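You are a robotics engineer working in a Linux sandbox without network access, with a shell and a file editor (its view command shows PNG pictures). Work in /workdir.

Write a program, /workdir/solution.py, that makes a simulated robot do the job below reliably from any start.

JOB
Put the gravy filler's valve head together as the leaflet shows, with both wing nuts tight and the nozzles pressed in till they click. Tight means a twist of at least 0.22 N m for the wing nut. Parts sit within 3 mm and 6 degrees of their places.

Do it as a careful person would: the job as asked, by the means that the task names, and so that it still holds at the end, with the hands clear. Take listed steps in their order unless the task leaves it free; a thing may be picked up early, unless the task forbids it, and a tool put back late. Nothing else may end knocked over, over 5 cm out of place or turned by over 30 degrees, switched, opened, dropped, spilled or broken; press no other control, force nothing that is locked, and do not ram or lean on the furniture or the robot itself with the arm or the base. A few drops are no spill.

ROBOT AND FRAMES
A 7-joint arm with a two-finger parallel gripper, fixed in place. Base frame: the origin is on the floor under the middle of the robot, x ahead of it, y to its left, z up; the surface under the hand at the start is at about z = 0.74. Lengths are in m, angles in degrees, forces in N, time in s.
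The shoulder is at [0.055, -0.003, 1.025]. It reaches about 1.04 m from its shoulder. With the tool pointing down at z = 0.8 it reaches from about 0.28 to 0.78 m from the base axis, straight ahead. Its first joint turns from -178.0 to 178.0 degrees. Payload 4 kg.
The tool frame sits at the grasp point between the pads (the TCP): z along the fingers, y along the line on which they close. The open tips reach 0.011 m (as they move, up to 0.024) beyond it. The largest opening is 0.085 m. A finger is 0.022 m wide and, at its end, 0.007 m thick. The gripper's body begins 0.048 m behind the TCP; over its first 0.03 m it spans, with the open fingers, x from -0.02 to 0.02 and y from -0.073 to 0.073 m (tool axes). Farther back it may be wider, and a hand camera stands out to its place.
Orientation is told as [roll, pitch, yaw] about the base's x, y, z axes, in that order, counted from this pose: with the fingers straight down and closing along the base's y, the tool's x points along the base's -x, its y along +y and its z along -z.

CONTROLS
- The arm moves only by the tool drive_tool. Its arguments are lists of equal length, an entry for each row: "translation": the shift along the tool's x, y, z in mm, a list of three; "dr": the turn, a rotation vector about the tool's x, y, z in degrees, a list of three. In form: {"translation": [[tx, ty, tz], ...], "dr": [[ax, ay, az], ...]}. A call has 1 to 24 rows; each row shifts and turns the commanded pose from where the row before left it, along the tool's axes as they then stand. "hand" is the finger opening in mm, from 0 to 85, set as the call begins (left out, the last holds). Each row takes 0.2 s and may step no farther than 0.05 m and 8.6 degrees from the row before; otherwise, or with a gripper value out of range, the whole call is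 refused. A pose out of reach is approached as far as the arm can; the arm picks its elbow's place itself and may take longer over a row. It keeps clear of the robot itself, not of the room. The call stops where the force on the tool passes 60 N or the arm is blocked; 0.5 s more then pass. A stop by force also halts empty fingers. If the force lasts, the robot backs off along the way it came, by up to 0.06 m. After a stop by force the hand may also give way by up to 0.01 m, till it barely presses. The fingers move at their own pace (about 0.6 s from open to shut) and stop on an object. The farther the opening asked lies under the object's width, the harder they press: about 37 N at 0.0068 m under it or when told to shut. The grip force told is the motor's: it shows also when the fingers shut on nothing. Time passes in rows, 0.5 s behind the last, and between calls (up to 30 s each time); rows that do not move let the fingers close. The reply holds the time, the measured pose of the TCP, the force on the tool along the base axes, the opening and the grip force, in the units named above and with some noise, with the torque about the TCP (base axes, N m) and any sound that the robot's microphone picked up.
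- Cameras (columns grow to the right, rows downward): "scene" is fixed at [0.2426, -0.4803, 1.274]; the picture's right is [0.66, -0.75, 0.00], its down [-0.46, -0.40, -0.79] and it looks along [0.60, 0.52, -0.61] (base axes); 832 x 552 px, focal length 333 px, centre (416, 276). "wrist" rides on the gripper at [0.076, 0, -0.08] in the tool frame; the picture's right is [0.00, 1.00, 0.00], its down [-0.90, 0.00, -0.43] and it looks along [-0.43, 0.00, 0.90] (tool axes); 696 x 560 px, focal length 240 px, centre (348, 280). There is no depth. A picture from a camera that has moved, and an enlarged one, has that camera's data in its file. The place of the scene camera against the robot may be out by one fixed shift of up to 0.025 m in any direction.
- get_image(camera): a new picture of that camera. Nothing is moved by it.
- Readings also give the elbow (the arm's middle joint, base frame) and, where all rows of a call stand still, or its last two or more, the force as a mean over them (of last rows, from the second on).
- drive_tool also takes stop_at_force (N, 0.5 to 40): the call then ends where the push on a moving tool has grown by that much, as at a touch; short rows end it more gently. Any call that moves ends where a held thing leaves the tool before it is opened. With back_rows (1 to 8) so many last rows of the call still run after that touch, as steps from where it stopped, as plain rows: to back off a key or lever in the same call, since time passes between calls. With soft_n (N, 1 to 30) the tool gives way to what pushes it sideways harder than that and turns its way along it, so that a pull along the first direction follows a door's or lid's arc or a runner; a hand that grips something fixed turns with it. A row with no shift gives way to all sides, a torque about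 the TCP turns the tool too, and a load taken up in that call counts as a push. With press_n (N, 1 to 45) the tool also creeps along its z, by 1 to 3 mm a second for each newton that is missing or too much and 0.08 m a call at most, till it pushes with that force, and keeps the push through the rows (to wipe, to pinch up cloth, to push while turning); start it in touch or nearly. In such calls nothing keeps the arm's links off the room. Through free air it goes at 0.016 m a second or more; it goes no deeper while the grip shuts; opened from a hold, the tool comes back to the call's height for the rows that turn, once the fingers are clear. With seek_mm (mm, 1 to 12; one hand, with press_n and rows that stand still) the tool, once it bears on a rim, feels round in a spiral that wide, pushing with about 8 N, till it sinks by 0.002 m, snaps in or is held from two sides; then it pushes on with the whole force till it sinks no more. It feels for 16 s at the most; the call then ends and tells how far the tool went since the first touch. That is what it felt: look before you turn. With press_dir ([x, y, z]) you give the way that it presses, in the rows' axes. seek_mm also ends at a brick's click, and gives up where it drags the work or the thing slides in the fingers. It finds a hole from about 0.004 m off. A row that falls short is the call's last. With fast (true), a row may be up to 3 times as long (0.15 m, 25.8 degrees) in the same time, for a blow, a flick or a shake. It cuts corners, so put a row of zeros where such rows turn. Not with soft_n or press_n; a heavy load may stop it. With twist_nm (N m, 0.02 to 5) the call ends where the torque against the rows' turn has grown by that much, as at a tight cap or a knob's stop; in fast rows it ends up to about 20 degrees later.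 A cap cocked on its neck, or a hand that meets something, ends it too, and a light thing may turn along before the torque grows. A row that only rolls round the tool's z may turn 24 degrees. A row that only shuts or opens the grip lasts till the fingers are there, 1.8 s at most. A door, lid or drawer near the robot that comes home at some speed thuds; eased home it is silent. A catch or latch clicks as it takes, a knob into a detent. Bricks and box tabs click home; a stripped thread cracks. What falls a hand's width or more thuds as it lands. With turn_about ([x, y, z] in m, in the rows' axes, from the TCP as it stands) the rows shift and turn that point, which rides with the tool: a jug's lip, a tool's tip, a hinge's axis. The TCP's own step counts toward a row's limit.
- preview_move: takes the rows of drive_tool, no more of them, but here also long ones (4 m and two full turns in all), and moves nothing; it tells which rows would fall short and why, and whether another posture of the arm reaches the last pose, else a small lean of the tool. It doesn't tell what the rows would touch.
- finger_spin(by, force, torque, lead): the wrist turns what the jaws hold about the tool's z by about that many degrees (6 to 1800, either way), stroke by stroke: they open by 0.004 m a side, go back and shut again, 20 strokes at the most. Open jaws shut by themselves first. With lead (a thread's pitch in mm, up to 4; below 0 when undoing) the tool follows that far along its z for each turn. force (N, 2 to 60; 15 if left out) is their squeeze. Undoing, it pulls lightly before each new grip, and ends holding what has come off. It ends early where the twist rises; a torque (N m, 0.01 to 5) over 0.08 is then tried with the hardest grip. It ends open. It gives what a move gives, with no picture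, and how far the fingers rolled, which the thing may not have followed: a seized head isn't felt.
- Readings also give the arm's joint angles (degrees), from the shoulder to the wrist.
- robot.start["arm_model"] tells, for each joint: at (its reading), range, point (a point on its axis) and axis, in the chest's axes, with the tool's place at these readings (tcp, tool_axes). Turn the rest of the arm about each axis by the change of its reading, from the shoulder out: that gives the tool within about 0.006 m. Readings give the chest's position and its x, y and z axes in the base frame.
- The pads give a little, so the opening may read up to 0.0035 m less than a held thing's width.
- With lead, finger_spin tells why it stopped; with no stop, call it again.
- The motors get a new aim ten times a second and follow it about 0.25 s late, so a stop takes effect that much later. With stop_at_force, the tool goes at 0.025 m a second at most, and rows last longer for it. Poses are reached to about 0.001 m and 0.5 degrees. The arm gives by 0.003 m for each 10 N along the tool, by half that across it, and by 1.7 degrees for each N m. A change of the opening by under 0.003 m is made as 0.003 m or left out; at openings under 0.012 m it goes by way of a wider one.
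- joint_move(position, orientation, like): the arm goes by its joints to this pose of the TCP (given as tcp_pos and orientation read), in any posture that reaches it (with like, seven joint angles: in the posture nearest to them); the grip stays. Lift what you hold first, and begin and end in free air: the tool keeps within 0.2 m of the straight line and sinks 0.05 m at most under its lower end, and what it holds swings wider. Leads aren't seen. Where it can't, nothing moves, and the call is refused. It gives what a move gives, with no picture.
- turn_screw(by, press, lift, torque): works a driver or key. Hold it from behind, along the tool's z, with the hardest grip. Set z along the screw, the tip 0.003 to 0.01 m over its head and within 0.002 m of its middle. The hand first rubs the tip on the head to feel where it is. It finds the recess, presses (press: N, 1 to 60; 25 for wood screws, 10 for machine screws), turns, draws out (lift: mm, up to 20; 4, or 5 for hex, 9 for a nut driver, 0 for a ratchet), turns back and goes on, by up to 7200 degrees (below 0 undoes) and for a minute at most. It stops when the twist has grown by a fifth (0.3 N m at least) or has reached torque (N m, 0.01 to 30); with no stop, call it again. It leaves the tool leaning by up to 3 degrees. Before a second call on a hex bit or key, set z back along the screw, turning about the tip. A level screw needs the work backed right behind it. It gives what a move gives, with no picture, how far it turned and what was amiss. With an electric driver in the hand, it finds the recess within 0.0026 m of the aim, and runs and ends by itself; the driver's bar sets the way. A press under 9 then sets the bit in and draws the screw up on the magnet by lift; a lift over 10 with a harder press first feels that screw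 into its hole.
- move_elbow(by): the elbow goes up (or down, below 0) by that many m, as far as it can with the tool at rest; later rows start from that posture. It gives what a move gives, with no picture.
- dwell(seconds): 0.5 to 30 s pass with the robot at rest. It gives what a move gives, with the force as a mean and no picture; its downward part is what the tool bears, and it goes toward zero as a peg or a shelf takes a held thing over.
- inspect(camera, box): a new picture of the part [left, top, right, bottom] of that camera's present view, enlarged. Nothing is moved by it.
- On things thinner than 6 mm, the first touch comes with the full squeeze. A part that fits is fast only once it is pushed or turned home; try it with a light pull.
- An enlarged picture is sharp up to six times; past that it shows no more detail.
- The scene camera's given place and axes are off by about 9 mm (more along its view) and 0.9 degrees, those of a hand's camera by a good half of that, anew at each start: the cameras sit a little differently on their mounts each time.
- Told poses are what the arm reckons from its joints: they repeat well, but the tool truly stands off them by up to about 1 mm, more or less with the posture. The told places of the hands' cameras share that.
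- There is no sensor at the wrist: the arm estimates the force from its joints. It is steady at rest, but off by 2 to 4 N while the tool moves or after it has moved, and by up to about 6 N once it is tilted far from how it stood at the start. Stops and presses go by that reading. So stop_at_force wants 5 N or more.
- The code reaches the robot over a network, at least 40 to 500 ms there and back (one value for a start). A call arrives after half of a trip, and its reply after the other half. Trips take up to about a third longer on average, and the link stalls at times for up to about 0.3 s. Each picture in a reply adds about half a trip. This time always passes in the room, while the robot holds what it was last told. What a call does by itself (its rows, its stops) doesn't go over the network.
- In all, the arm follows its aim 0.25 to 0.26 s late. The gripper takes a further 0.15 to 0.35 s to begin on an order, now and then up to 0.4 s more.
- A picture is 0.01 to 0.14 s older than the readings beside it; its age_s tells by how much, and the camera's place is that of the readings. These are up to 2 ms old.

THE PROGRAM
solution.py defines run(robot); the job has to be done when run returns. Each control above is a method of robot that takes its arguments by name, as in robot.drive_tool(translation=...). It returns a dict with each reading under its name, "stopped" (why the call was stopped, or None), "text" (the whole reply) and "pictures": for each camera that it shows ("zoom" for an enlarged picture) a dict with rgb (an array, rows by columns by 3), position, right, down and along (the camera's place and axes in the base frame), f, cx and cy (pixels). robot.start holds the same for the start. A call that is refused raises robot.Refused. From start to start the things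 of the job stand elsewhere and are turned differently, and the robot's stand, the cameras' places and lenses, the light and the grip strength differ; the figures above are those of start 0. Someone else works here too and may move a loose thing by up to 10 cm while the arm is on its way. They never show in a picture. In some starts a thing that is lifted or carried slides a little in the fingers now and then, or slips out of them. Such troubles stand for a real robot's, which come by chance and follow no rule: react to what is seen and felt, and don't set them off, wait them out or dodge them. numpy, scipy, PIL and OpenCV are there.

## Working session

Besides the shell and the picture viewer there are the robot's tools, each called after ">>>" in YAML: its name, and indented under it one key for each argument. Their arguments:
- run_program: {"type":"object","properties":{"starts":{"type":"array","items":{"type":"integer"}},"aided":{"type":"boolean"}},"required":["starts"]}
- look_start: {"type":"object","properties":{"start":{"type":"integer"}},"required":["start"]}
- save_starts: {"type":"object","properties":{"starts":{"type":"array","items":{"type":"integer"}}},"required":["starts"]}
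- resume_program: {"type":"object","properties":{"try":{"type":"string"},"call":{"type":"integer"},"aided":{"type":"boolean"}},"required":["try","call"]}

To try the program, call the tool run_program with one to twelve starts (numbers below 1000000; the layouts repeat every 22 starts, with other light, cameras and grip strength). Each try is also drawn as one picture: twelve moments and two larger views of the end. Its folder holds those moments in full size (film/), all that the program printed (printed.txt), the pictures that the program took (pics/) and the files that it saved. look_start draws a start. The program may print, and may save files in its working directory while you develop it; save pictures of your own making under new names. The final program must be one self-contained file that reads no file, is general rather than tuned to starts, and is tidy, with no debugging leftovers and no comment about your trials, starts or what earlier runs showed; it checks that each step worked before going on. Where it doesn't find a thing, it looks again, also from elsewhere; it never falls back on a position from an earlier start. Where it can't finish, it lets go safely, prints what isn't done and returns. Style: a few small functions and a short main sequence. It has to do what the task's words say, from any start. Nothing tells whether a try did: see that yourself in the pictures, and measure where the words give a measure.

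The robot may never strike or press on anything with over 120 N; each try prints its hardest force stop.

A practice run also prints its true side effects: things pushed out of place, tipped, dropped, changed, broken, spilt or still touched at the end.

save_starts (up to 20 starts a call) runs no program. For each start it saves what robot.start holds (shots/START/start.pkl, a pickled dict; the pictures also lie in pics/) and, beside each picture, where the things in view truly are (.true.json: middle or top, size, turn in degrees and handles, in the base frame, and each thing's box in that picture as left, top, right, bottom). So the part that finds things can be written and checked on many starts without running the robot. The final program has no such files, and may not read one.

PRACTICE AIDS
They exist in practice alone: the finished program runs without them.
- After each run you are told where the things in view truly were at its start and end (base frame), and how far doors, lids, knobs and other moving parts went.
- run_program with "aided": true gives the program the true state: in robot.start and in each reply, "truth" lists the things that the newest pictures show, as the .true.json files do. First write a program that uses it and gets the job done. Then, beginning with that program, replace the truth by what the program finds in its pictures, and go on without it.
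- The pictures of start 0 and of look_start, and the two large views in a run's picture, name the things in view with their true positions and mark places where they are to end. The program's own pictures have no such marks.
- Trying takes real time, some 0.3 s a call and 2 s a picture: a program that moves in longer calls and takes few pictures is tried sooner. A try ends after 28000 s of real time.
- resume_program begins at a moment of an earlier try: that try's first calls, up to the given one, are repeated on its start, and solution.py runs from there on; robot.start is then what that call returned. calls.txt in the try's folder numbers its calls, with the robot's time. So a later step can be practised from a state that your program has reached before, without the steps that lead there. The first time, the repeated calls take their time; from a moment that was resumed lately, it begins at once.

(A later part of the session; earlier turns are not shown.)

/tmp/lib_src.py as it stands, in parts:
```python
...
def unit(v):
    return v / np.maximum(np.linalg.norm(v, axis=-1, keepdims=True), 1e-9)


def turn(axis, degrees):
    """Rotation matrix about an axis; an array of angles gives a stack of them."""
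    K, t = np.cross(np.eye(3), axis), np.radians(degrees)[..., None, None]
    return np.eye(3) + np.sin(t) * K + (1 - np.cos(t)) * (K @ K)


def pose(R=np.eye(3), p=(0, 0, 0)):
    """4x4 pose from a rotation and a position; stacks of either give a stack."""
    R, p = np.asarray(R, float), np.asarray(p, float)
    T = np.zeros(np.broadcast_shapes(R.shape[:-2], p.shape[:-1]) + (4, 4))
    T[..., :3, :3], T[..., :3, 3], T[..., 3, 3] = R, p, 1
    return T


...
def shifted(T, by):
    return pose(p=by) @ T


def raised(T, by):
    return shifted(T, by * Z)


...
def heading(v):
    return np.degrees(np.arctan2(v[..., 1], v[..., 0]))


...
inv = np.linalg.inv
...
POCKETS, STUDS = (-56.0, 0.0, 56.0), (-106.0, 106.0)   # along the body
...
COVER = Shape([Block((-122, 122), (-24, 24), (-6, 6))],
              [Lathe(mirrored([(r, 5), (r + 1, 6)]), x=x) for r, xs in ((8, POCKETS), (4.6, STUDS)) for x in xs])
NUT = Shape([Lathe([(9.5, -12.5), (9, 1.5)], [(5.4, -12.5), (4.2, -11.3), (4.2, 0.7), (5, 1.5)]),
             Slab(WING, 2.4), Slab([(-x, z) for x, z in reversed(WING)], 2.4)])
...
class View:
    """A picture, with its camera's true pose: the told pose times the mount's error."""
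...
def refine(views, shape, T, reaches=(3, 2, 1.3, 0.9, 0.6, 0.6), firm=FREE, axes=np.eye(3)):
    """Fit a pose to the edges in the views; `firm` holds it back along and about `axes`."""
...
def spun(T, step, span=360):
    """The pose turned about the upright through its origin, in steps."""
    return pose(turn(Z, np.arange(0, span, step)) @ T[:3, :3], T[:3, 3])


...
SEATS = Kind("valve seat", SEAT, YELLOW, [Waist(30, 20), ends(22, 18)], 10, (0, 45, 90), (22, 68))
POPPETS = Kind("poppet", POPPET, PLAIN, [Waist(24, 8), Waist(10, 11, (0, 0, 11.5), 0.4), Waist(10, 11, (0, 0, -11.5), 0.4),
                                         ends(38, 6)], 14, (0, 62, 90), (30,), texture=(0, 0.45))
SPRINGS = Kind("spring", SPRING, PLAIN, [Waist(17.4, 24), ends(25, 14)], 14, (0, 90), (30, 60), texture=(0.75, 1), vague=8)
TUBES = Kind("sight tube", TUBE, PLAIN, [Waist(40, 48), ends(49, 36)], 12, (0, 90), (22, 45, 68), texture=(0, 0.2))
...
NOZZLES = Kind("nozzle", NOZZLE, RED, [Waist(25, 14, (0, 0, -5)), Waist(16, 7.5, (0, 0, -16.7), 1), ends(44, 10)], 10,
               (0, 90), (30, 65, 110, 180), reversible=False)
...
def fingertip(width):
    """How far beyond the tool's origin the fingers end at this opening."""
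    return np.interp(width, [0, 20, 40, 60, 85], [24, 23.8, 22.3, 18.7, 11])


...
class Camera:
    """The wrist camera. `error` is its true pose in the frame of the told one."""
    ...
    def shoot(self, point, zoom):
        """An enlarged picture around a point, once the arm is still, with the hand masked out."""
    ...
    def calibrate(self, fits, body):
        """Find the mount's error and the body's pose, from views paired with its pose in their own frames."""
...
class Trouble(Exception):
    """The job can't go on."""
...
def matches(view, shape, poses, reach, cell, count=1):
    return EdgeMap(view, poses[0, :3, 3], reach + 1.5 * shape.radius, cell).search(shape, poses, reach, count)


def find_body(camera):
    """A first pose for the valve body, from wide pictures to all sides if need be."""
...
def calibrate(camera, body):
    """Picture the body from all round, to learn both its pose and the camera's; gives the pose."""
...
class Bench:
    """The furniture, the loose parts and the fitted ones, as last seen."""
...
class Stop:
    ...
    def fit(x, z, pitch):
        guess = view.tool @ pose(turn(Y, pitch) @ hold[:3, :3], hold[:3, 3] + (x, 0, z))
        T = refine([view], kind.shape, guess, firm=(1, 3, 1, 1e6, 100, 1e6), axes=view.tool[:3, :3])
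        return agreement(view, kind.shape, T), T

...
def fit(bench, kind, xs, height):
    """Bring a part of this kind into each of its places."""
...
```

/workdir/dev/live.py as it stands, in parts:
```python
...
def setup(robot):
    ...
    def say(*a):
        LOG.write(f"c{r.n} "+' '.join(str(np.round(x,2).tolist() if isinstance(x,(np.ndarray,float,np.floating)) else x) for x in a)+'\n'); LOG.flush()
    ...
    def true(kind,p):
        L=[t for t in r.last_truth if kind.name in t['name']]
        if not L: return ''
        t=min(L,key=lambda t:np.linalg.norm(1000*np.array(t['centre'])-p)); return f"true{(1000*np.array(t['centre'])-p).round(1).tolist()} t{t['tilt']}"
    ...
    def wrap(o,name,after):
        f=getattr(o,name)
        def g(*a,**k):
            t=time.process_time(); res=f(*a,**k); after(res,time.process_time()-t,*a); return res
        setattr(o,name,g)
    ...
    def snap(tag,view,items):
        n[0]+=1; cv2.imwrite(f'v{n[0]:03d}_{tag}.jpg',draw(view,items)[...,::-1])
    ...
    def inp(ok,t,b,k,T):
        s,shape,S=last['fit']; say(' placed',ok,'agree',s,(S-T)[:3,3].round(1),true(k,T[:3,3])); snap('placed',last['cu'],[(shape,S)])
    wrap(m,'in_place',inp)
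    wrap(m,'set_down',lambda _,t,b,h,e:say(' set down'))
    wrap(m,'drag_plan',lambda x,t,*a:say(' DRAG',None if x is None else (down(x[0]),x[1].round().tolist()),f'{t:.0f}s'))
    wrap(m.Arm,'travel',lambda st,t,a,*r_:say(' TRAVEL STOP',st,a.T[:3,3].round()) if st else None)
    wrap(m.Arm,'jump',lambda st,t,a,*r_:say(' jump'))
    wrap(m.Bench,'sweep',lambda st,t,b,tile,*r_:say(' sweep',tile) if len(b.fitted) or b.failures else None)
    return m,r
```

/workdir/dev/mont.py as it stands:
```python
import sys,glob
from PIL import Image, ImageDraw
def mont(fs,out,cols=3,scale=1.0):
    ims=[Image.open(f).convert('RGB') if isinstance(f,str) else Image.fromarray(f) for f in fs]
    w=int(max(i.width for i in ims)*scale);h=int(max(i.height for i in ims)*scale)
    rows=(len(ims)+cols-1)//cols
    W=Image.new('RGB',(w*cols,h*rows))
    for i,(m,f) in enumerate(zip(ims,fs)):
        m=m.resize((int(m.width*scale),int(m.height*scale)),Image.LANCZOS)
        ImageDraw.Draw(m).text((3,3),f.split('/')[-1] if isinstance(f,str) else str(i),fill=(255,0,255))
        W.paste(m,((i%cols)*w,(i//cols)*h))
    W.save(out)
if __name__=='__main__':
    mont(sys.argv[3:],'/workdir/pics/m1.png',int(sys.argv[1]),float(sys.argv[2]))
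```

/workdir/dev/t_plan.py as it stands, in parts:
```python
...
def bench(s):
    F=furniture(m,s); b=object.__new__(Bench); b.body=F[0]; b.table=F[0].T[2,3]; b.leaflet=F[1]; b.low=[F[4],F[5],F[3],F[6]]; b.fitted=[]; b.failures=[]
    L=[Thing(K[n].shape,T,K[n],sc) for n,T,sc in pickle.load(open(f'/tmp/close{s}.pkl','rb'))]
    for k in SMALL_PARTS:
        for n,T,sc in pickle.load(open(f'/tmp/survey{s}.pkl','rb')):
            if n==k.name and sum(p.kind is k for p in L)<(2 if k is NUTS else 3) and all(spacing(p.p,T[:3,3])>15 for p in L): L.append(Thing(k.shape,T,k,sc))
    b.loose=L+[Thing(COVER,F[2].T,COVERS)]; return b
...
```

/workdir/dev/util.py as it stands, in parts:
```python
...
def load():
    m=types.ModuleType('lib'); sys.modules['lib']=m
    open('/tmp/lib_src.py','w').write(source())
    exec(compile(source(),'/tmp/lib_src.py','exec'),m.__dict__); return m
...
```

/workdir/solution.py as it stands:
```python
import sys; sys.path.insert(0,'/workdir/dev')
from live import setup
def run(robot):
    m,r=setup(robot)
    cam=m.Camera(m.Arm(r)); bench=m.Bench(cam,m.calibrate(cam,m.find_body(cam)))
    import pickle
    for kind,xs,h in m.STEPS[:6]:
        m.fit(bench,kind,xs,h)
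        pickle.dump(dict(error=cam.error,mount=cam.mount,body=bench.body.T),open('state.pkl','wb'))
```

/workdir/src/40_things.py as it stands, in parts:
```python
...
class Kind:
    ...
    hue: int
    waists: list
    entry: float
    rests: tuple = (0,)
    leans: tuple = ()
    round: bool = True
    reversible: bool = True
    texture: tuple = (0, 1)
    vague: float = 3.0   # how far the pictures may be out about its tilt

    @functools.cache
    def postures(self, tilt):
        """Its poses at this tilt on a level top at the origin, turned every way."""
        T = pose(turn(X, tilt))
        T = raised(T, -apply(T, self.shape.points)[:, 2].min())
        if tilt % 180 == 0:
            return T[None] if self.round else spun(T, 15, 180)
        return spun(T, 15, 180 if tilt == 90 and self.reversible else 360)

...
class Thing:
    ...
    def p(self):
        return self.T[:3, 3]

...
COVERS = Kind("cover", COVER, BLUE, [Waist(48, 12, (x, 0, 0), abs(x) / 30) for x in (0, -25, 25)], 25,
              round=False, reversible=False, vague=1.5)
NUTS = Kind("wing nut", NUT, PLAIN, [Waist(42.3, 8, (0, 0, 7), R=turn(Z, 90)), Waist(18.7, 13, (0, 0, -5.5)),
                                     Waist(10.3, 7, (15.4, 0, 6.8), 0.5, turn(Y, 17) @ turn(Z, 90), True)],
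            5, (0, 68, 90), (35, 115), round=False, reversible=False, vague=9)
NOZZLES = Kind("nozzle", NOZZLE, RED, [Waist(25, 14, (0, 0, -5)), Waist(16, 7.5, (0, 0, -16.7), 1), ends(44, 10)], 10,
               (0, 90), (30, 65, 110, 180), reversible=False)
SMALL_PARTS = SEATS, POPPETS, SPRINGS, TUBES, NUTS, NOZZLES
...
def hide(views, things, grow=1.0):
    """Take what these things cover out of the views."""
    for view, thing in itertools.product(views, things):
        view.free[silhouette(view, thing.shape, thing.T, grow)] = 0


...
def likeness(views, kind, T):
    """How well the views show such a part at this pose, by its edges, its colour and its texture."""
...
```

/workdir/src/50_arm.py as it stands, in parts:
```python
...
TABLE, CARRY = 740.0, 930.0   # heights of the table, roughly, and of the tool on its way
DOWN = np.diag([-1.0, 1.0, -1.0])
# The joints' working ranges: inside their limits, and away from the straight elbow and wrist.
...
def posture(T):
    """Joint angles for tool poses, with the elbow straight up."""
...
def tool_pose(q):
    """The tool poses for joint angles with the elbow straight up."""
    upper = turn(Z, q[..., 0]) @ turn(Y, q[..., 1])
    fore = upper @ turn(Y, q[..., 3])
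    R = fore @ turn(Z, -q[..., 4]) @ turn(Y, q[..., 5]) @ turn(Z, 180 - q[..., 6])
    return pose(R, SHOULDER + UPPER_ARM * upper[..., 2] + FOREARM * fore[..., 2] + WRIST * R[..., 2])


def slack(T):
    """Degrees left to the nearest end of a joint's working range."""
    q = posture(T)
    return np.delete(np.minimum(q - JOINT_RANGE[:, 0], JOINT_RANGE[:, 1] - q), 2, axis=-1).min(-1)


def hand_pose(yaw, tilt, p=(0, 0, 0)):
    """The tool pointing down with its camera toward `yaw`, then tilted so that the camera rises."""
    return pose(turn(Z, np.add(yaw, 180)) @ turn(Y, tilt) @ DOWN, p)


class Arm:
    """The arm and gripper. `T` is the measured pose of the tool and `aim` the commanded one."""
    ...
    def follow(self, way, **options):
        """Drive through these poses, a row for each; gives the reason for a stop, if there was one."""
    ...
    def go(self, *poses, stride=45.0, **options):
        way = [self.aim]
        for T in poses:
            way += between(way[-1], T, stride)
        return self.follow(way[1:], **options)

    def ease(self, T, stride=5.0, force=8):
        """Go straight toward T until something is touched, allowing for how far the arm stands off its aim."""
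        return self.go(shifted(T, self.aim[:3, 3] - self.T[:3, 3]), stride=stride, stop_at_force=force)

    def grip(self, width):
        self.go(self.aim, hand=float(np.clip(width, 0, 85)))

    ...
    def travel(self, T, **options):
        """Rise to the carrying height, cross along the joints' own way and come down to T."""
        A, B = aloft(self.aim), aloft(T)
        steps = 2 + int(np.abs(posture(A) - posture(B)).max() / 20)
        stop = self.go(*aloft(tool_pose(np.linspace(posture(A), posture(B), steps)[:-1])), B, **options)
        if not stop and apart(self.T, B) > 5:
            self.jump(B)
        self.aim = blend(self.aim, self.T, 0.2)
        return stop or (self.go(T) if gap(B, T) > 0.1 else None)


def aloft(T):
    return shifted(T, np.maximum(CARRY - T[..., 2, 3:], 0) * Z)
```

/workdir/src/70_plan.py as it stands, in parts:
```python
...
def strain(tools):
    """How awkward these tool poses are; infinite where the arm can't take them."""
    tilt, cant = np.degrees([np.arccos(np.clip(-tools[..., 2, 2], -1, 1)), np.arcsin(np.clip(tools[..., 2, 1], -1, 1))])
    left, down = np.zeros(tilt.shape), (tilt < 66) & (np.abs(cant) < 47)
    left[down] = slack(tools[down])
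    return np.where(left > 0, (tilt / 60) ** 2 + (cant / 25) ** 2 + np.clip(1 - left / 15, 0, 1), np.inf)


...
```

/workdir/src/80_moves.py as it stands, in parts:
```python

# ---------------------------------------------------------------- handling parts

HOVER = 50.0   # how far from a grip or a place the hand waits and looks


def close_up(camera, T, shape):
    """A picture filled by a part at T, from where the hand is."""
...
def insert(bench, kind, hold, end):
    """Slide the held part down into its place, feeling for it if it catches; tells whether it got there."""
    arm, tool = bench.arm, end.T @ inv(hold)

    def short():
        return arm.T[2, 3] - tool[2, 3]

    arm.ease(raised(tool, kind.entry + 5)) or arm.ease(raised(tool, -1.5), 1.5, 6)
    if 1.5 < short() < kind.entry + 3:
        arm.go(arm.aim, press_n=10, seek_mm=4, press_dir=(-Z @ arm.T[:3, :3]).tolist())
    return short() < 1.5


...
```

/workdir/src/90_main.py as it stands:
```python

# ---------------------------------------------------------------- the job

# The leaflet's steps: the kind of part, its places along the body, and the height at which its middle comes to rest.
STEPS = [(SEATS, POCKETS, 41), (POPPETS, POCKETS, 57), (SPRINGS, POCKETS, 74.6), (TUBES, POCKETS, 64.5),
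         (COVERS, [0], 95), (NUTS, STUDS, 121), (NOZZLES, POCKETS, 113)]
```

```bash
cd /workdir && for d in runs/015_*; do echo $d $(stat -c %y $d/pics/000_scene.png 2>/dev/null | cut -c12-19) $(stat -c %y $d/data.pkl | cut -c12-19) $(tail -n1 $d/trace.txt | cut -d' ' -f1-3); done; cat dev/mech0.py; grep -n finger_spin runs/009_start0/trace.txt runs/01[0-4]*/trace.txt | cut -c1-520 | head; free -m; df -h /workdir | tail -1
```

```text
runs/015_start0 00:00:00 07:47:11 136 w242 inspect
runs/015_start1 00:00:00 07:47:40 136 w248 inspect
runs/015_start10 00:00:00 07:46:59 136 w229 inspect
runs/015_start2 00:00:00 07:46:58 136 w229 inspect
runs/015_start3 00:00:00 07:47:55 135 w241 inspect
runs/015_start4 00:00:00 07:47:29 136 w237 inspect
runs/015_start5 00:00:00 07:47:37 136 w226 inspect
runs/015_start6 00:00:00 07:47:04 136 w213 inspect
runs/015_start7 00:00:00 07:47:05 136 w216 inspect
runs/015_start8 00:00:00 07:47:38 139 w268 inspect
runs/015_start9 00:00:00 07:47:37 135 w226 inspect
import sys; sys.path.insert(0,'/workdir/dev')
from util import source
from rec import Rec
exec(source())
JOINT_RANGE[6]=(-165,165)
def tool(p,yaw,tilt=0): return pose(turn(Z,yaw+180)@turn(Y,tilt)@DOWN,p)
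def travel(a,T,z=925):
    A=raised(a.T,max(0,z-a.T[2,3])); B=raised(T,max(0,z-T[2,3]))
    qa,qb=posture(A),posture(B); W=tool_pose(np.linspace(qa,qb,8)[1:])
    a.through(A,*W,T); a.settle(T)
def tipz(w): return np.interp(w,[0,20,40,60,85],[24,23.8,22.3,18.7,11])
def pick(a,p,w,tip_h,yaw,tilt=0):
    T=tool(p,yaw,tilt); T=shifted(T,(np.array([p[0],p[1],740+tip_h])-T[:3,2]*tipz(w))-T[:3,3])
    a.grip(w+14); travel(a,raised(T,40)); a.through(T); a.settle(T); a.grip(w-9); print('w',w,a.width)
    G=inv(a.T); a.through(raised(a.T,40)); return G
def snap(a):
    a.robot.inspect(camera='wrist',box=[228,230,468,423])
def put(a,T,w,drop=25,extra=2,force=6):
    travel(a,raised(T,drop)); snap(a)
    st=a.through(raised(T,-extra),stride=1.5,stop_at_force=force); print('  put',st,(a.T[:3,3]-T[:3,3]).round(1),a.reply['contact_force'])
    snap(a); a.grip(w+10); a.through(raised(a.T,60))
def run(robot):
    a=Arm(Rec(robot)); a.jump(tool((500,0,1000),0))
    B=pose(turn(Z,90),(550,0,740))
    def at(x,h): return apply(B,(x,0,h))
    def job(p,w,tip_h,x,h,yaw=None,drop=25):
        p=np.array(p,float); yaw=heading(p) if yaw is None else yaw
        G=pick(a,p,w,tip_h,yaw)@pose(turn(Z,yaw),p)
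        put(a,pose(turn(Z,90),at(x,h))@inv(G),w,drop)
    job((616,265,769),30,30,56,41); job((486,420,751),30,12,-56,41)
    job((461,184,759),24,15,56,57); job((441,84,759),24,15,-56,57)
    job((491,286,753),17.2,10,56,75)
    job((466,-301,782.5),40,45,56,64.5,drop=55); job((595,-334,782.5),40,45,-56,64.5,drop=55)
    p=np.array((701,13,758.)); G=pick(a,p,48,13,89)@pose(turn(Z,89),p)
    put(a,pose(turn(Z,90),at(0,95))@inv(G),48,35)
    p=np.array((618,-175,752.5)); G=pick(a,p,42,12,85)@pose(turn(Z,85),p)
    T=pose(turn(Z,90),at(-106,113.4+12.5))@inv(G); travel(a,raised(T,15)); snap(a)
    print(a.through(raised(T,-8),stride=1,stop_at_force=5),(a.T[:3,3]-T[:3,3]).round(1)); snap(a)
runs/010_start0/trace.txt:1:1 w41 t340 finger_spin {'by': 720, 'lead': 1.25, 'force': 20, 'torque': 0.35} p[549.9, -106.0, 881.0] o[-0.5, 0.7, 89.4] F[0.6, 1.1, 1.2] M[-0.11, 0.16, 0.02] w62.6 g0.1 q[4, 36, 25, 91, -17, 56, -64] fingers rolled: 720.0 | strokes: 5
runs/010_start0/trace.txt:3:3 w93 t404 finger_spin {'by': 720, 'lead': 1.25, 'force': 20, 'torque': 0.35} p[549.7, -105.3, 879.6] o[-1.3, 0.3, 89.7] F[-0.1, -0.1, 2.8] M[-0.04, -0.05, 0.07] w61.9 g0.0 q[4, 36, 25, 92, -18, 55, -63] fingers rolled: 720.0 | strokes: 6
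runs/010_start0/trace.txt:5:5 w173 t467 finger_spin {'by': 720, 'lead': 1.25, 'force': 20, 'torque': 0.35} p[549.6, -106.2, 877.4] o[-1.5, 0.3, 90.2] F[0.7, -0.5, 0.9] M[0.14, 0.11, 0.05] w61.9 g0.1 q[6, 36, 29, 92, -21, 55, -60] fingers rolled: 720.0 | strokes: 6
               total        used        free      shared  buff/cache   available
Mem:            3984         294        3753          13         120        3689
Swap:              0           0           0
/dev/vda        252G  3.4G   78G   5% /
```

```bash
cd /workdir && python - <<'EOF'
import re
def sub(f,a,b,n=1):
    s=open(f).read(); assert s.count(a)>=1,(f,a); open(f,'w').write(s.replace(a,b) if n==0 else s.replace(a,b,n))
sub('src/50_arm.py','''def aloft(T):
    return shifted(T, np.maximum(CARRY - T[..., 2, 3:], 0) * Z)
''','''def aloft(T):
    """The pose at the carrying height or above, drawn in or pushed out as far as the arm needs."""
    outward = np.outer(sorted(range(-200, 101, 5), key=abs), unit(T[:3, 3] * (1, 1, 0)))
    options = shifted(raised(T, max(CARRY - T[2, 3], 0)), outward)
    return options[np.argmax(np.minimum(slack(options), 0))]
''')
sub('src/50_arm.py','self.go(*aloft(tool_pose(np.linspace(posture(A), posture(B), steps)[:-1])), B, **options)','self.go(*map(aloft, tool_pose(np.linspace(posture(A), posture(B), steps)[:-1])), B, **options)')
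sub('src/50_arm.py','''DOWN = np.diag''','''HOVER = 50.0                  # how far from a grip or a place the hand waits and looks
DOWN = np.diag''')
sub('src/80_moves.py','''HOVER = 50.0   # how far from a grip or a place the hand waits and looks


''','')
sub('src/80_moves.py','''handling parts

def''','''handling parts

def''')
sub('src/70_plan.py','''    left[down] = slack(tools[down])
''','''    left[down] = slack(tools[down])
    left[left > 0] = np.minimum(left[left > 0], 5 + slack(raised(tools[left > 0], HOVER)))
''')
sub('src/40_things.py','''    vague: float = 3.0   # how far the pictures may be out about its tilt
''','''    vague: float = 3.0   # how far the pictures may be out about its tilt
    push: float = 10.0   # the most force that it needs on its way in
''')
sub('src/40_things.py','''(30, 65, 110, 180), reversible=False)''','''(30, 65, 110, 180), reversible=False, push=34)''')
sub('src/80_moves.py','press_n=10, seek_mm=4','press_n=kind.push, seek_mm=4')
open('src/85_nuts.py','w').write('''

# ---------------------------------------------------------------- the wing nuts

PITCH = 1.25     # of the studs' thread
TWIST = 0.4      # N m at which a nut counts as tight, with a margin for the reading's noise
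SPAN = 42.3      # across the wing tips


def over_nut(nut, yaw):
    """The tool pointing down with its camera toward `yaw` and its fingertips level with a nut's middle."""
    return hand_pose(yaw, 0, nut.p + fingertip(SPAN) * Z)


def gauge(bench, nut):
    """See a nut on its stud from both sides of the cover; gives the gap between the two."""
    cover, views = next(part for part in bench.fitted if part.kind is COVERS), []
    for side in (-90, 90):
        bench.arm.travel(raised(over_nut(nut, heading(bench.body.T[:3, 1]) + side), HOVER), hand=85)
        views.append(bench.camera.shoot(nut.p, 2.5))
    upright = pose(p=nut.p)
    fits = [refine(views, NUT, matches(views[0], NUT, spun(raised(upright, up), 6, 180), 4, 0.7)[0][1],
                   (2, 1.3, 0.9, 0.6, 0.6), (0.1, 0.1, 0.01, 1e3, 1e3, 1)) for up in (-3, 0, 3)]
    score, nut.T = max(((likeness(views, NUTS, T), T) for T in fits), key=first)
    if score < 0.3:
        raise Trouble("a wing nut is no longer on its stud")
    hide(views, [nut])
    top = refine(views, COVER, cover.T, (2, 1.3, 0.9, 0.6), (1, 1, 0.01, 1e7, 1e7, 1e5))[2, 3] + 6
    return nut.p[2] - 12.5 - top


def screw(arm, nut, degrees, pace):
    """Turn a nut clockwise by its wing tips, `pace` degrees a row; tells whether it went tight."""
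    tight, first_yaw = False, heading(nut.p) - 60
    while degrees > 10 and not tight:
        lead = (heading(nut.T[:3, 0]) + 90 - first_yaw) % 180 + 40
        tool = over_nut(nut, first_yaw + lead - 40)
    return tight
''')
EOF
python - <<'EOF'
import sys; sys.path.insert(0,'/workdir/dev')
from util import *
m=load()
for yaw in (-150,-90,0,90,150,180): print(yaw,m.posture(m.hand_pose(yaw,0,(550,0,880))).round(), m.hand_pose(yaw,0)[:3,:3].round().tolist())
EOF
```

```text
-150 [   0.   34.    0.   92.   -0.   54. -150.] [[-1.0, -0.0, 0.0], [-0.0, 1.0, 0.0], [0.0, 0.0, -1.0]]
-90 [  0.  34.   0.  92.  -0.  54. -90.] [[-0.0, -1.0, 0.0], [-1.0, 0.0, 0.0], [0.0, 0.0, -1.0]]
0 [ 0. 34.  0. 92. -0. 54. -0.] [[1.0, -0.0, 0.0], [-0.0, -1.0, 0.0], [0.0, 0.0, -1.0]]
90 [ 0. 34.  0. 92. -0. 54. 90.] [[0.0, 1.0, 0.0], [1.0, -0.0, 0.0], [0.0, 0.0, -1.0]]
150 [  0.  34.   0.  92.  -0.  54. 150.] [[-1.0, 1.0, 0.0], [1.0, 1.0, 0.0], [0.0, 0.0, -1.0]]
180 [  0.  34.   0.  92.  -0.  54. 180.] [[-1.0, 0.0, 0.0], [0.0, 1.0, 0.0], [0.0, 0.0, -1.0]]
```

```bash
cd /workdir && python - <<'EOF'
s=open('src/85_nuts.py').read()
s=s[:s.index('def screw(')]+'''def screw(arm, nut, degrees, pace):
    """Turn a nut clockwise by its wing tips, stroke by stroke and `pace` degrees a row; tells whether it went tight."""
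    tight, above = False, True
    while degrees > 10 and not tight:
        yaw = (heading(nut.T[:3, 0]) - heading(nut.p) + 150) % 180 - 60
        tool, stroke = over_nut(nut, heading(nut.p) + yaw), min(degrees, yaw + 110, 180)
        if above:
            arm.travel(raised(tool, 20), hand=SPAN + 14)
        else:
            arm.roll(heading(inv(arm.aim)[:3, :3] @ tool[:3, 0]) % 360 - 360, 22.5)
        arm.ease(tool)
        arm.grip(SPAN - 9)
        if abs(arm.width - SPAN) > 3:
            arm.grip(SPAN + 14)
            break
        arm.go(raised(arm.aim, -1))
        tight, above = arm.roll(stroke, pace, twist_nm=TWIST) is not None, False
        turned = heading(inv(tool)[:3, :3] @ arm.T[:3, 0] @ turn(Z, stroke / 2)[:3, :3]) + stroke / 2
        nut.T = pose(turn(Z, -turned) @ nut.T[:3, :3], nut.p - turned / 360 * PITCH * Z)
        degrees -= stroke
        arm.grip(SPAN + 14)
    arm.go(raised(arm.aim, HOVER))
    return tight


def tighten(bench):
    """Run both nuts down to just above the cover, then tighten them in turn, so that the cover stays level."""
    nuts = [part for part in bench.fitted if part.kind is NUTS]
    for nut in nuts:
        for _ in range(6):
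            left = gauge(bench, nut) - 0.6
            if left < 0.3 or screw(bench.arm, nut, 360 * min(left / PITCH, 5), 22.5):
                break
        else:
            raise Trouble("a wing nut doesn't follow its thread")
    in_a_row = 0
    for nut in nuts * 8:
        in_a_row = (in_a_row + 1) * screw(bench.arm, nut, 150, 4)
        if in_a_row == 4:
            break
    if in_a_row < 4 or max(gauge(bench, nut) for nut in nuts) > 1.5:
        raise Trouble("the wing nuts don't come tight on the cover")
'''
open('src/85_nuts.py','w').write(s)
def sub(f,a,b,n=1):
    s=open(f).read(); assert s.count(a)>=1,(f,a); open(f,'w').write(s.replace(a,b,n))
sub('src/50_arm.py','''    def grip(self, width):''','''    def roll(self, degrees, pace, **options):
        """Roll about the tool's own axis, by at most `pace` degrees a row."""
        angles = np.linspace(0, degrees, 1 + int(np.ceil(abs(degrees) / pace)))[1:]
        return self.follow(self.aim @ pose(turn(Z, angles)), **options)

    def grip(self, width):''')
open('src/90_main.py','w').write('''

# ---------------------------------------------------------------- the job

# The leaflet's steps: the kind of part, its places along the body, and the height at which its middle comes to rest.
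STEPS = [(SEATS, POCKETS, 41), (POPPETS, POCKETS, 57), (SPRINGS, POCKETS, 74.6), (TUBES, POCKETS, 64.5),
         (COVERS, [0], 95), (NUTS, STUDS, 121), (NOZZLES, POCKETS, 113)]


def run(robot):
    arm, steps = Arm(robot), list(STEPS)
    try:
        camera = Camera(arm)
        bench = Bench(camera, calibrate(camera, find_body(camera)))
        while steps:
            fit(bench, *steps[0])
            if steps[0][0] is NUTS:
                tighten(bench)
            del steps[0]
        print("The valve head is together.")
    except Trouble as trouble:
        print(f"Stopped because {trouble}. Not done:", ", ".join(kind.name + "s" for kind, _, _ in steps))
    arm.travel(aloft(arm.aim))
''')
s=open('dev/live.py').read()
s=s.replace("    return m,r\n","""    def gauged(g,t,b,nut): say(' gauge',g,'at',(nut.p-b.table*m.Z).round(1),'yaw',round(m.heading(nut.T[:3,0])%180),true(m.NUTS,nut.p),true(m.COVERS,[p for p in b.fitted if p.kind is m.COVERS][0].p)); snap('gauge',last['view'],[(nut.shape,nut.T)])
    wrap(m,'gauge',gauged)
    wrap(m,'screw',lambda ok,t,a,nut,d,p:say(' screw',round(d),ok,'yaw',round(m.heading(nut.T[:3,0])%180)))
    def save(_,t,b,*a):
        pickle.dump(dict(error=b.camera.error,mount=b.camera.mount,count=b.camera.count,body=b.body.T,leaflet=b.leaflet.T,low=[x.T for x in b.low],aim=b.arm.aim,lost=b.lost,failures=b.failures,
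            loose=[(p.kind.name,p.T,p.score) for p in b.loose],fitted=[(p.kind.name,p.T,p.score) for p in b.fitted]),open(f'state{r.n+r.n0}.pkl','wb'))
    r.n0=0; wrap(m,'advance',save); wrap(m,'tighten',save); wrap(m.Bench,'__init__',save)
    return m,r
def restore(m,r,path):
    D=pickle.load(open(path,'rb')); arm=m.Arm(r); arm.aim=D['aim']; cam=object.__new__(m.Camera)
    st=pickle.load(open('/workdir/shots/0/start.pkl','rb')); import json,glob
    d=os.path.dirname(path); js=sorted(glob.glob(d+'/pics/000_wrist.json')); p=json.load(open(js[0])); p['rgb']=st['pictures']['wrist']['rgb']
    cam.arm=arm; cam.whole=m.View(p); cam.error,cam.mount,cam.count=D['error'],D['mount'],D['count']
    b=object.__new__(m.Bench); K={k.name:k for k in (*m.SMALL_PARTS,m.COVERS)}; Th=m.Thing
    b.camera,b.arm,b.body,b.table=cam,arm,Th(m.BODY,D['body']),D['body'][2,3]; b.leaflet=Th(m.LEAFLET,D['leaflet'])
    b.low=[Th(s,T) for s,T in zip((*m.BOARDS,m.MOUNTING,m.REST),D['low'])]; b.lost,b.failures=D['lost'],D['failures']
    b.loose,b.fitted=([Th(K[n].shape,T,K[n],s) for n,T,s in D[k]] for k in ('loose','fitted'))
    return b
""")
open('dev/live.py','w').write(s)
open('dev/full.py','w').write('''import sys; sys.path.insert(0,'/workdir/dev')
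from live import setup
def run(robot):
    m,r=setup(robot)
    try: m.run(r)
    finally:
        import resource,time; m.say('END cpu',round(time.process_time()),'MB',resource.getrusage(0).ru_maxrss//1024)
''')
EOF
cp dev/full.py solution.py; cat runs/019_start3/pics/000_wrist.json | head -c 600; python - <<'EOF'
import sys; sys.path.insert(0,'/workdir/dev')
from util import *
m=load(); np.set_printoptions(precision=1)
print(m.posture(m.aloft(m.hand_pose(30,20,(813,382,770)))), m.aloft(m.hand_pose(30,20,(813,382,770)))[:3,3])
tool=m.hand_pose(70,0,(500,0,800)); T=tool@m.pose(m.turn(m.Z,178)); stroke=180
print(m.heading(m.inv(tool)[:3,:3]@T[:3,0]@m.turn(m.Z,stroke/2))+stroke/2, m.heading(T[:3,0]), m.heading(m.inv(T)[:3,:3]@tool[:3,0])%360-360)
EOF
grep -n "import" dev/live.py | head -3; nproc
```

```text
{"position": [0.38, 0.0536, 1.143], "right": [0.0005, 1.0, -0.0006], "down": [0.9025, -0.0002, 0.4307], "along": [0.4307, -0.0008, -0.9025], "f": 240.0, "cx": 348.0, "cy": 280.0, "age_s": 0.049}[26.5 68.9  0.  13.1 -1.2 78.1  3.5] [781.3 367.1 930. ]
178.0 -107.99999999999997 -178.0
2:import sys,time,pickle,os; sys.path.insert(0,'/workdir/dev')
3:import numpy as np, cv2
4:from util import load,draw
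2
```

```bash
cd /workdir && python - <<'EOF'
def sub(f,a,b,n=1):
    s=open(f).read(); assert s.count(a)>=1,(f,a); open(f,'w').write(s.replace(a,b,n))
sub('src/85_nuts.py','arm.roll(heading(inv(arm.aim)[:3, :3] @ tool[:3, 0]) % 360 - 360, 22.5)','arm.roll(posture(arm.aim)[6] - yaw, 23)')
sub('src/85_nuts.py','heading(inv(tool)[:3, :3] @ arm.T[:3, 0] @ turn(Z, stroke / 2)[:3, :3]) + stroke / 2','yaw - posture(arm.T)[6]')
EOF
python -c "
import sys; sys.path.insert(0,'dev')
from util import *; load()"; (while true; do free -m | sed -n 2p >> /tmp/mem.log; sleep 30; done) > /dev/null 2>&1 &
```

```text
(no output)
```

>>> run_program:
  starts: [0,1,3,9,10,11]
  aided: true

```text
start 0: the program ran to its end; ended at 1712 s after 880 calls; force stops 0; side effects: none; picture: runs/020_start0/film.png
truly, at the start (base frame, m): valve seat middle [0.616, 0.265, 0.769], turned 89.0 degrees; valve seat middle [0.486, 0.42, 0.751], turned -177.0 degrees; valve seat middle [0.744, 0.173, 0.758], turned 67.0 degrees; poppet middle [0.743, 0.445, 0.759], turned -62.0 degrees; poppet middle [0.461, 0.184, 0.759], turned -74.0 degrees; poppet middle [0.441, 0.084, 0.759], turned -107.0 degrees; spring middle [0.771, 0.318, 0.753], turned 102.0 degrees; spring middle [0.491, 0.286, 0.753], turned -49.0 degrees; spring middle [0.761, 0.029, 0.753], turned 95.0 degrees; sight tube middle [0.466, -0.301, 0.783], turned 147.0 degrees; sight tube middle [0.54, -0.429, 0.765], turned 62.0 degrees; sight tube middle [0.595, -0.334, 0.783], turned -101.0 degrees; head cover middle [0.701, 0.013, 0.758], turned 89.0 degrees; wing nut middle [0.766, -0.294, 0.749], turned 98.0 degrees; wing nut middle [0.618, -0.175, 0.752], turned -5.0 degrees; nozzle middle [0.676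, -0.174, 0.752], turned 84.0 degrees
truly, at the end (base frame, m): valve seat middle [0.55, -0.056, 0.781], turned 165.0 degrees; valve seat middle [0.55, 0.056, 0.781], turned -102.0 degrees; valve seat middle [0.55, 0.0, 0.781], turned 42.0 degrees; poppet middle [0.55, -0.056, 0.797], turned 119.0 degrees; poppet middle [0.55, 0.057, 0.797], turned 136.0 degrees; sight tube middle [0.549, 0.057, 0.805], turned -93.0 degrees; sight tube middle [0.551, -0.055, 0.805], turned -103.0 degrees; sight tube middle [0.55, 0.0, 0.805], turned 124.0 degrees; head cover middle [0.55, 0.0, 0.835], turned 90.0 degrees; wing nut middle [0.425, 0.342, 0.749], turned 11.0 degrees; wing nut middle [0.55, 0.106, 0.861], turned 90.0 degrees; nozzle middle [0.676, -0.174, 0.752], turned 84.0 degrees; nozzle middle [0.44, -0.016, 0.752], turned 39.0 degrees; nozzle middle [0.499, -0.153, 0.753], turned -139.0 degrees; drying board middle [0.63, 0.3, 0.749], turned -90.0 degrees
Stopped because a wing nut won't go into its place. Not done: wing nuts, nozzles

start 1: the program ran to its end; ended at 1627 s after 795 calls; force stops 0; side effects: none; picture: runs/020_start1/film.png
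truly, at the start (base frame, m): valve seat middle [0.77, 0.398, 0.751], turned 96.0 degrees; valve seat middle [0.528, 0.274, 0.751], turned -129.0 degrees; valve seat middle [0.473, 0.135, 0.751], turned -153.0 degrees; poppet middle [0.404, 0.571, 0.759], turned -166.0 degrees; poppet middle [0.419, 0.179, 0.759], turned -41.0 degrees; poppet middle [0.741, 0.239, 0.759], turned -16.0 degrees; spring middle [0.661, 0.536, 0.753], turned -17.0 degrees; spring middle [0.65, 0.303, 0.771], turned 32.0 degrees; spring middle [0.548, 0.357, 0.771], turned 162.0 degrees; sight tube middle [0.634, -0.05, 0.76], turned -117.0 degrees; sight tube middle [0.661, -0.158, 0.783], turned -116.0 degrees; sight tube middle [0.62, -0.228, 0.783], turned 98.0 degrees; head cover middle [0.7, 0.085, 0.758], turned 82.0 degrees; wing nut middle [0.463, -0.17, 0.749], turned 25.0 degrees; wing nut middle [0.557, -0.337, 0.767], turned -9.0 degrees; nozzle middle [0.354, -0.23, 0.752], turned -35.0 degrees
truly, at the end (base frame, m): valve seat middle [0.55, 0.1, 0.781], turned 172.0 degrees; poppet middle [0.55, 0.156, 0.797], turned 89.0 degrees; poppet middle [0.549, 0.099, 0.797], turned 64.0 degrees; poppet middle [0.55, 0.043, 0.797], turned -75.0 degrees; spring middle [0.55, 0.156, 0.815], turned -3.0 degrees; spring middle [0.551, 0.043, 0.815], turned 138.0 degrees; spring middle [0.549, 0.099, 0.815], turned -153.0 degrees; head cover middle [0.551, 0.099, 0.836], turned 90.0 degrees; wing nut middle [0.55, -0.006, 0.853], turned -140.0 degrees; wing nut middle [0.55, 0.206, 0.856], turned -167.0 degrees; nozzle middle [0.354, -0.23, 0.752], turned -35.0 degrees; nozzle middle [0.778, -0.301, 0.752], turned 12.0 degrees; nozzle middle [0.463, -0.066, 0.752], turned 137.0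 degrees; cover rest middle [0.675, 0.1, 0.746], turned -90.0 degrees; drying board middle [0.643, -0.219, 0.749], turned -86.0 degrees; leaflet middle [0.885, 0.142, 0.873], turned -94.0 degrees
Stopped because the wing nuts don't come tight on the cover. Not done: wing nuts, nozzles

start 3: the program ran to its end; ended at 2020 s after 943 calls; force stops 0; side effects: none; picture: runs/020_start3/film.png
truly, at the start (base frame, m): valve seat middle [0.677, 0.338, 0.769], turned -76.0 degrees; valve seat middle [0.614, 0.442, 0.751], turned -169.0 degrees; valve seat middle [0.579, 0.276, 0.769], turned -173.0 degrees; poppet middle [0.567, 0.142, 0.763], turned 4.0 degrees; poppet middle [0.411, 0.222, 0.759], turned 68.0 degrees; poppet middle [0.813, 0.382, 0.759], turned 177.0 degrees; spring middle [0.754, 0.167, 0.753], turned 51.0 degrees; spring middle [0.77, 0.241, 0.753], turned 134.0 degrees; spring middle [0.497, 0.436, 0.753], turned 55.0 degrees; sight tube middle [0.629, -0.329, 0.783], turned 33.0 degrees; sight tube middle [0.801, -0.301, 0.76], turned -82.0 degrees; sight tube middle [0.49, -0.181, 0.765], turned 146.0 degrees; head cover middle [0.717, -0.01, 0.758], turned -106.0 degrees; wing nut middle [0.632, -0.273, 0.767], turned 9.0 degrees; wing nut middle [0.477, -0.077, 0.749], turned 136.0 degrees; nozzle middle [0.416, -0.209, 0.752], turned -56.0 degrees
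truly, at the end (base frame, m): valve seat middle [0.551, 0.0, 0.781], turned 135.0 degrees; valve seat middle [0.55, -0.057, 0.781], turned 76.0 degrees; valve seat middle [0.55, 0.056, 0.781], turned 8.0 degrees; sight tube middle [0.55, 0.055, 0.805], turned -87.0 degrees; sight tube middle [0.551, -0.057, 0.804], turned 33.0 degrees; sight tube middle [0.551, 0.0, 0.805], turned -19.0 degrees; head cover middle [0.55, 0.0, 0.835], turned -90.0 degrees; wing nut middle [0.42, 0.343, 0.749], turned 68.0 degrees; wing nut middle [0.477, -0.077, 0.749], turned 136.0 degrees; nozzle middle [0.416, -0.209, 0.752], turned -56.0 degrees; nozzle middle [0.412, -0.335, 0.752], turned -133.0 degrees; nozzle middle [0.541, -0.457, 0.752], turned -14.0 degrees; drying board middle [0.63, 0.3, 0.749], turned -90.0 degrees
Stopped because a wing nut won't go into its place. Not done: wing nuts, nozzles

start 9: the program ran to its end; ended at 1873 s after 992 calls; force stops 0; side effects: none; picture: runs/020_start9/film.png
truly, at the start (base frame, m): valve seat middle [0.721, 0.104, 0.751], turned -140.0 degrees; valve seat middle [0.479, 0.222, 0.755], turned 89.0 degrees; valve seat middle [0.492, 0.339, 0.755], turned 83.0 degrees; poppet middle [0.688, 0.095, 0.759], turned -51.0 degrees; poppet middle [0.895, 0.223, 0.759], turned 130.0 degrees; poppet middle [0.618, 0.426, 0.752], turned 144.0 degrees; spring middle [0.697, 0.397, 0.753], turned -165.0 degrees; spring middle [0.669, 0.349, 0.771], turned -99.0 degrees; spring middle [0.526, 0.132, 0.753], turned 34.0 degrees; sight tube middle [0.672, -0.084, 0.76], turned 113.0 degrees; sight tube middle [0.737, -0.489, 0.765], turned -32.0 degrees; sight tube middle [0.47, -0.444, 0.76], turned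 -75.0 degrees; head cover middle [0.737, -0.067, 0.758], turned -84.0 degrees; wing nut middle [0.527, -0.331, 0.767], turned 170.0 degrees; wing nut middle [0.662, -0.193, 0.749], turned -156.0 degrees; nozzle middle [0.41, -0.106, 0.752], turned 22.0 degrees
truly, at the end (base frame, m): valve seat middle [0.6, -0.05, 0.781], turned -35.0 degrees; valve seat middle [0.6, 0.006, 0.781], turned 6.0 degrees; valve seat middle [0.6, -0.106, 0.781], turned 26.0 degrees; sight tube middle [0.6, 0.005, 0.805], turned 168.0 degrees; sight tube middle [0.601, -0.049, 0.805], turned 102.0 degrees; sight tube middle [0.6, -0.107, 0.805], turned 78.0 degrees; head cover middle [0.601, -0.05, 0.835], turned -90.0 degrees; wing nut middle [0.527, -0.331, 0.767], turned 170.0 degrees; wing nut middle [0.473, -0.189, 0.749], turned 9.0 degrees; nozzle middle [0.41, -0.106, 0.752], turned 22.0 degrees; nozzle middle [0.49, -0.055, 0.752], turned -49.0 degrees; nozzle middle [0.909, -0.33, 0.752], turned -63.0 degrees; drying board middle [0.632, -0.368, 0.749], turned -79.0 degrees; cover rest middle [0.737, -0.067, 0.746], turned -84.0 degrees
Stopped because a wing nut won't go into its place. Not done: wing nuts, nozzles

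start 10: the program ran to its end; ended at 1629 s after 910 calls; force stops 0; side effects: none; picture: runs/020_start10/film.png
truly, at the start (base frame, m): valve seat middle [0.49, 0.16, 0.751], turned 35.0 degrees; valve seat middle [0.482, 0.081, 0.751], turned 100.0 degrees; valve seat middle [0.539, 0.463, 0.751], turned -79.0 degrees; poppet middle [0.788, 0.427, 0.759], turned -125.0 degrees; poppet middle [0.376, 0.28, 0.759], turned -97.0 degrees; poppet middle [0.469, -0.033, 0.752], turned 85.0 degrees; spring middle [0.646, 0.314, 0.771], turned -108.0 degrees; spring middle [0.617, 0.065, 0.753], turned -33.0 degrees; spring middle [0.762, 0.38, 0.753], turned 121.0 degrees; sight tube middle [0.675, -0.448, 0.765], turned -53.0 degrees; sight tube middle [0.652, -0.123, 0.76], turned 46.0 degrees; sight tube middle [0.473, -0.265, 0.76], turned -91.0 degrees; head cover middle [0.71, -0.009, 0.758], turned -85.0 degrees; wing nut middle [0.588, -0.253, 0.767], turned 90.0 degrees; wing nut middle [0.504, -0.322, 0.753], turned 41.0 degrees; nozzle middle [0.824, -0.24, 0.752], turned -46.0 degrees
truly, at the end (base frame, m): head cover middle [0.549, 0.0, 0.835], turned -90.0 degrees; wing nut middle [0.421, 0.344, 0.749], turned 70.0 degrees; wing nut middle [0.494, -0.321, 0.751], turned 35.0 degrees; nozzle middle [0.824, -0.24, 0.752], turned -46.0 degrees; nozzle middle [0.597, -0.452, 0.752], turned 144.0 degrees; nozzle middle [0.481, -0.415, 0.752], turned 4.0 degrees; drying board middle [0.63, 0.3, 0.749], turned -90.0 degrees
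Stopped because a wing nut won't go into its place. Not done: wing nuts, nozzles

start 11: the program ran to its end; ended at 1762 s after 931 calls; force stops 0; side effects: none; picture: runs/020_start11/film.png
truly, at the start (base frame, m): valve seat middle [0.499, 0.374, 0.757], turned 116.0 degrees; valve seat middle [0.792, 0.298, 0.751], turned 76.0 degrees; valve seat middle [0.685, 0.486, 0.751], turned 108.0 degrees; poppet middle [0.473, 0.12, 0.759], turned -20.0 degrees; poppet middle [0.761, 0.138, 0.759], turned -163.0 degrees; poppet middle [0.618, -0.015, 0.759], turned -159.0 degrees; spring middle [0.717, 0.344, 0.771], turned -77.0 degrees; spring middle [0.486, 0.487, 0.753], turned 101.0 degrees; spring middle [0.67, 0.324, 0.771], turned 1.0 degrees; sight tube middle [0.472, -0.067, 0.765], turned -118.0 degrees; sight tube middle [0.623, -0.414, 0.76], turned 176.0 degrees; sight tube middle [0.476, -0.298, 0.765], turned 16.0 degrees; head cover middle [0.675, 0.05, 0.758], turned -90.0 degrees; wing nut middle [0.528, -0.166, 0.767], turned -121.0 degrees; wing nut middle [0.703, -0.12, 0.749], turned 157.0 degrees; nozzle middle [0.369, -0.12, 0.752], turned 130.0 degrees
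truly, at the end (base frame, m): valve seat middle [0.55, -0.006, 0.781], turned 64.0 degrees; head cover middle [0.549, 0.049, 0.835], turned -90.0 degrees; wing nut middle [0.404, 0.372, 0.749], turned 13.0 degrees; wing nut middle [0.55, 0.156, 0.861], turned 179.0 degrees; nozzle middle [0.369, -0.12, 0.752], turned 130.0 degrees; nozzle middle [0.471, -0.401, 0.752], turned -27.0 degrees; nozzle middle [0.744, -0.023, 0.752], turned -10.0 degrees; drying board middle [0.63, 0.35, 0.749], turned -90.0 degrees
Stopped because a wing nut won't go into its place. Not done: wing nuts, nozzles
```

```bash
cd /workdir; sort -k3 -n /tmp/mem.log | tail -1; for s in 0 1; do echo == $s; sed -n '/FIND wing/,$p' runs/020_start$s/log.txt | cut -c1-170 | head -48; tail -1 runs/020_start$s/log.txt; done
```

```text
Mem:            3984        1751        2111          13         349        2233
== 0
c456 FIND wing nut [618.0, -175.0, 753.0] t 0 s 0.75 true[0.1, -0.0, -0.9] t0 7s
c456  plan w 42.3 tilts 15 15 open 48.3 54.3 cost 2.29 0.06 to [550.0, 106.0, 861.0] 0 2s
c464  take True agree 0.68 moved [-0.01, 0.19, 0.02] w 42.5
c467  hand True agree 0.81 d [-0.3, 0.0, -0.0] pitch -0.7 true [-0.0, -0.1, 1.1]
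c469  insert True [0.5, -0.1, 0.4] [1.3, -0.3, 5.0] 
c474  placed True agree 0.81 [-0.2, 0.0, 0.0] true[0.0, -0.1, -0.4] t0
c480 FIND wing nut [766.0, -293.0, 750.0] t 90 s 0.71 true[0.4, -0.5, -0.8] t90 2s
c480  plan w 42.3 tilts 15 15 open 54.3 54.3 cost 0.89 5.06 to [420.0, 340.0, 750.0] 90 0s
c488  take True agree 0.78 moved [0.1, 0.0, 0.01] w 42.5
c496  set down
c502 FIND wing nut [423.0, 341.0, 750.0] t 90 s 0.75 true[0.1, 0.2, -0.9] t90 2s
c502  plan w 10.3 tilts 17 0 open 22.3 22.3 cost 2.34 5.0 to [420.0, 340.0, 750.0] 90 1s
c510  take True agree 0.72 moved [0.21, 0.03, -0.01] w 11.2
c517  set down
c523 FIND wing nut [423.0, 340.0, 750.0] t 90 s 0.72 true[-0.3, -0.1, -0.9] t90 2s
c523  plan w 10.3 tilts 17 0 open 22.3 22.3 cost 2.33 5.0 to [420.0, 340.0, 750.0] 90 1s
c531  take True agree 0.66 moved [0.13, -0.06, -0.01] w 11.2
c538  set down
c545 FIND wing nut [423.0, 340.0, 750.0] t 90 s 0.73 true[-0.5, -0.3, -0.9] t90 2s
c545  plan w 10.3 tilts 17 0 open 22.3 22.3 cost 2.37 5.0 to [420.0, 340.0, 750.0] 90 1s
c553  take True agree 0.72 moved [-0.01, -0.04, -0.0] w 11.2
c560  set down
c567 FIND wing nut [423.0, 341.0, 750.0] t 90 s 0.74 true[-0.1, -0.4, -0.9] t90 2s
c567  plan w 10.3 tilts 17 0 open 22.3 22.3 cost 2.34 5.0 to [420.0, 340.0, 750.0] 90 1s
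c575  take True agree 0.7 moved [0.16, 0.09, -0.01] w 11.2
c582  set down
c588 FIND wing nut [424.0, 340.0, 750.0] t 90 s 0.73 true[-0.3, -0.0, -0.9] t90 2s
c588  plan w 10.3 tilts 17 0 open 22.3 22.3 cost 2.33 5.0 to [420.0, 340.0, 750.0] 90 1s
c596  take True agree 0.69 moved [0.16, 0.12, -0.01] w 11.2
c603  set down
c609 FIND wing nut [424.0, 341.0, 750.0] t 90 s 0.74 true[-0.2, -0.3, -0.9] t90 2s
c609  plan w 10.3 tilts 17 0 open 22.3 22.3 cost 2.35 5.0 to [420.0, 340.0, 750.0] 90 1s
c617  take True agree 0.69 moved [0.16, 0.11, -0.01] w 11.2
c624  set down
c630 FIND wing nut [423.0, 340.0, 750.0] t 90 s 0.73 true[-0.1, -0.2, -0.9] t90 2s
c630  plan w 10.3 tilts 17 0 open 22.3 22.3 cost 2.33 5.0 to [420.0, 340.0, 750.0] 90 1s
c638  take True agree 0.73 moved [0.17, 0.09, -0.01] w 11.2
c645  set down
c651 FIND wing nut [424.0, 340.0, 750.0] t 90 s 0.75 true[0.4, 0.4, -0.9] t90 2s
c651  plan w 10.3 tilts 17 0 open 22.3 22.3 cost 2.36 5.0 to [420.0, 340.0, 750.0] 90 1s
c659  take True agree 0.71 moved [0.14, -0.0, -0.01] w 11.2
c666  set down
c673 FIND wing nut [423.0, 344.0, 750.0] t 90 s 0.74 true[-0.2, -0.5, -0.9] t90 2s
c673  plan w 10.3 tilts 17 0 open 22.3 22.3 cost 2.34 5.0 to [420.0, 340.0, 750.0] 90 1s
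c681  take True agree 0.73 moved [-0.0, -0.03, -0.0] w 11.2
c688  set down
c695 FIND wing nut [424.0, 342.0, 750.0] t 90 s 0.75 true[-0.6, -0.2, -0.9] t90 2s
c695  plan w 10.3 tilts 17 0 open 22.3 22.3 cost 2.35 5.0 to [420.0, 340.0, 750.0] 90 1s
c880 END cpu 202 MB 345
== 1
c457 FIND wing nut [554.0, -338.0, 767.0] t 90 s 0.61 true[-0.8, 0.7, -0.3] t90 5s
c457  plan w 42.3 tilts 41 52 open 50.3 54.3 cost 2.47 0.77 to [550.0, 206.0, 861.0] 0 1s
c465  take True agree 0.58 moved [-0.09, 0.2, 0.05] w 42.5
c470  hand True agree 0.85 d [0.0, -0.1, 0.0] pitch 0.7 true [-1.5, -0.2, -0.3]
c472  insert True [0.3, -0.5, 0.9] [0.6, -0.5, 5.5] 
c477  placed True agree 0.88 [-0.0, 0.5, 0.0] true[-0.3, 0.1, 0.2] t0
c483 FIND wing nut [463.0, -171.0, 749.0] t 90 s 0.7 true[-0.0, 0.9, -0.2] t90 2s
c483  plan w 42.3 tilts 45 45 open 54.3 54.3 cost 2.06 0.56 to [550.0, -6.0, 861.0] 0 0s
c491  take True agree 0.51 moved [-0.01, 0.12, 0.04] w 42.5
c495  hand True agree 0.62 d [-0.1, -0.1, -0.0] pitch 0.2 true [-1.4, -0.2, 0.4]
c497  insert True [0.2, -0.2, 0.9] [2.1, 1.8, 1.7] 
c502  placed True agree 0.87 [-0.2, -0.9, 0.0] true[-0.2, 0.1, 0.2] t0
c509  gauge 7.71 at [550.0, 206.2, 121.7] yaw 1 true[-0.0, -0.2, -0.5] t0 true[0.8, -0.9, 0.2] t0
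c565  screw 1800 True yaw 121
c572  gauge 7.25 at [550.0, -6.0, 121.3] yaw 3 true[0.0, -0.0, -0.0] t0 true[0.8, -0.9, 0.2] t0
c634  screw 1800 False yaw 1
c643  gauge 1.05 at [550.2, -6.2, 115.0] yaw 2 true[-0.2, 0.2, 0.2] t0 true[0.8, -0.9, 0.2] t0
c651  screw 130 False yaw 52
c660  gauge 1.06 at [550.2, -6.3, 114.9] yaw 52 true[-0.2, 0.3, -0.6] t0 true[0.8, -0.9, 0.2] t0
c674  screw 133 False yaw 100
c683  gauge 0.52 at [550.3, -6.1, 114.4] yaw 99 true[-0.3, 0.1, -0.2] t0 true[0.8, -0.9, 0.2] t0
c689  screw 150 False yaw 121
c704  screw 150 False yaw 129
c710  screw 150 False yaw 121
c718  screw 150 True yaw 47
c724  screw 150 False yaw 121
c732  screw 150 True yaw 44
c738  screw 150 False yaw 121
c746  screw 150 True yaw 174
c752  screw 150 False yaw 121
c758  screw 150 False yaw 174
c764  screw 150 False yaw 121
c770  screw 150 False yaw 174
c776  screw 150 False yaw 121
c782  screw 150 False yaw 174
c788  screw 150 False yaw 121
c794  screw 150 False yaw 174
c795 END cpu 115 MB 359
c795 END cpu 115 MB 359
```

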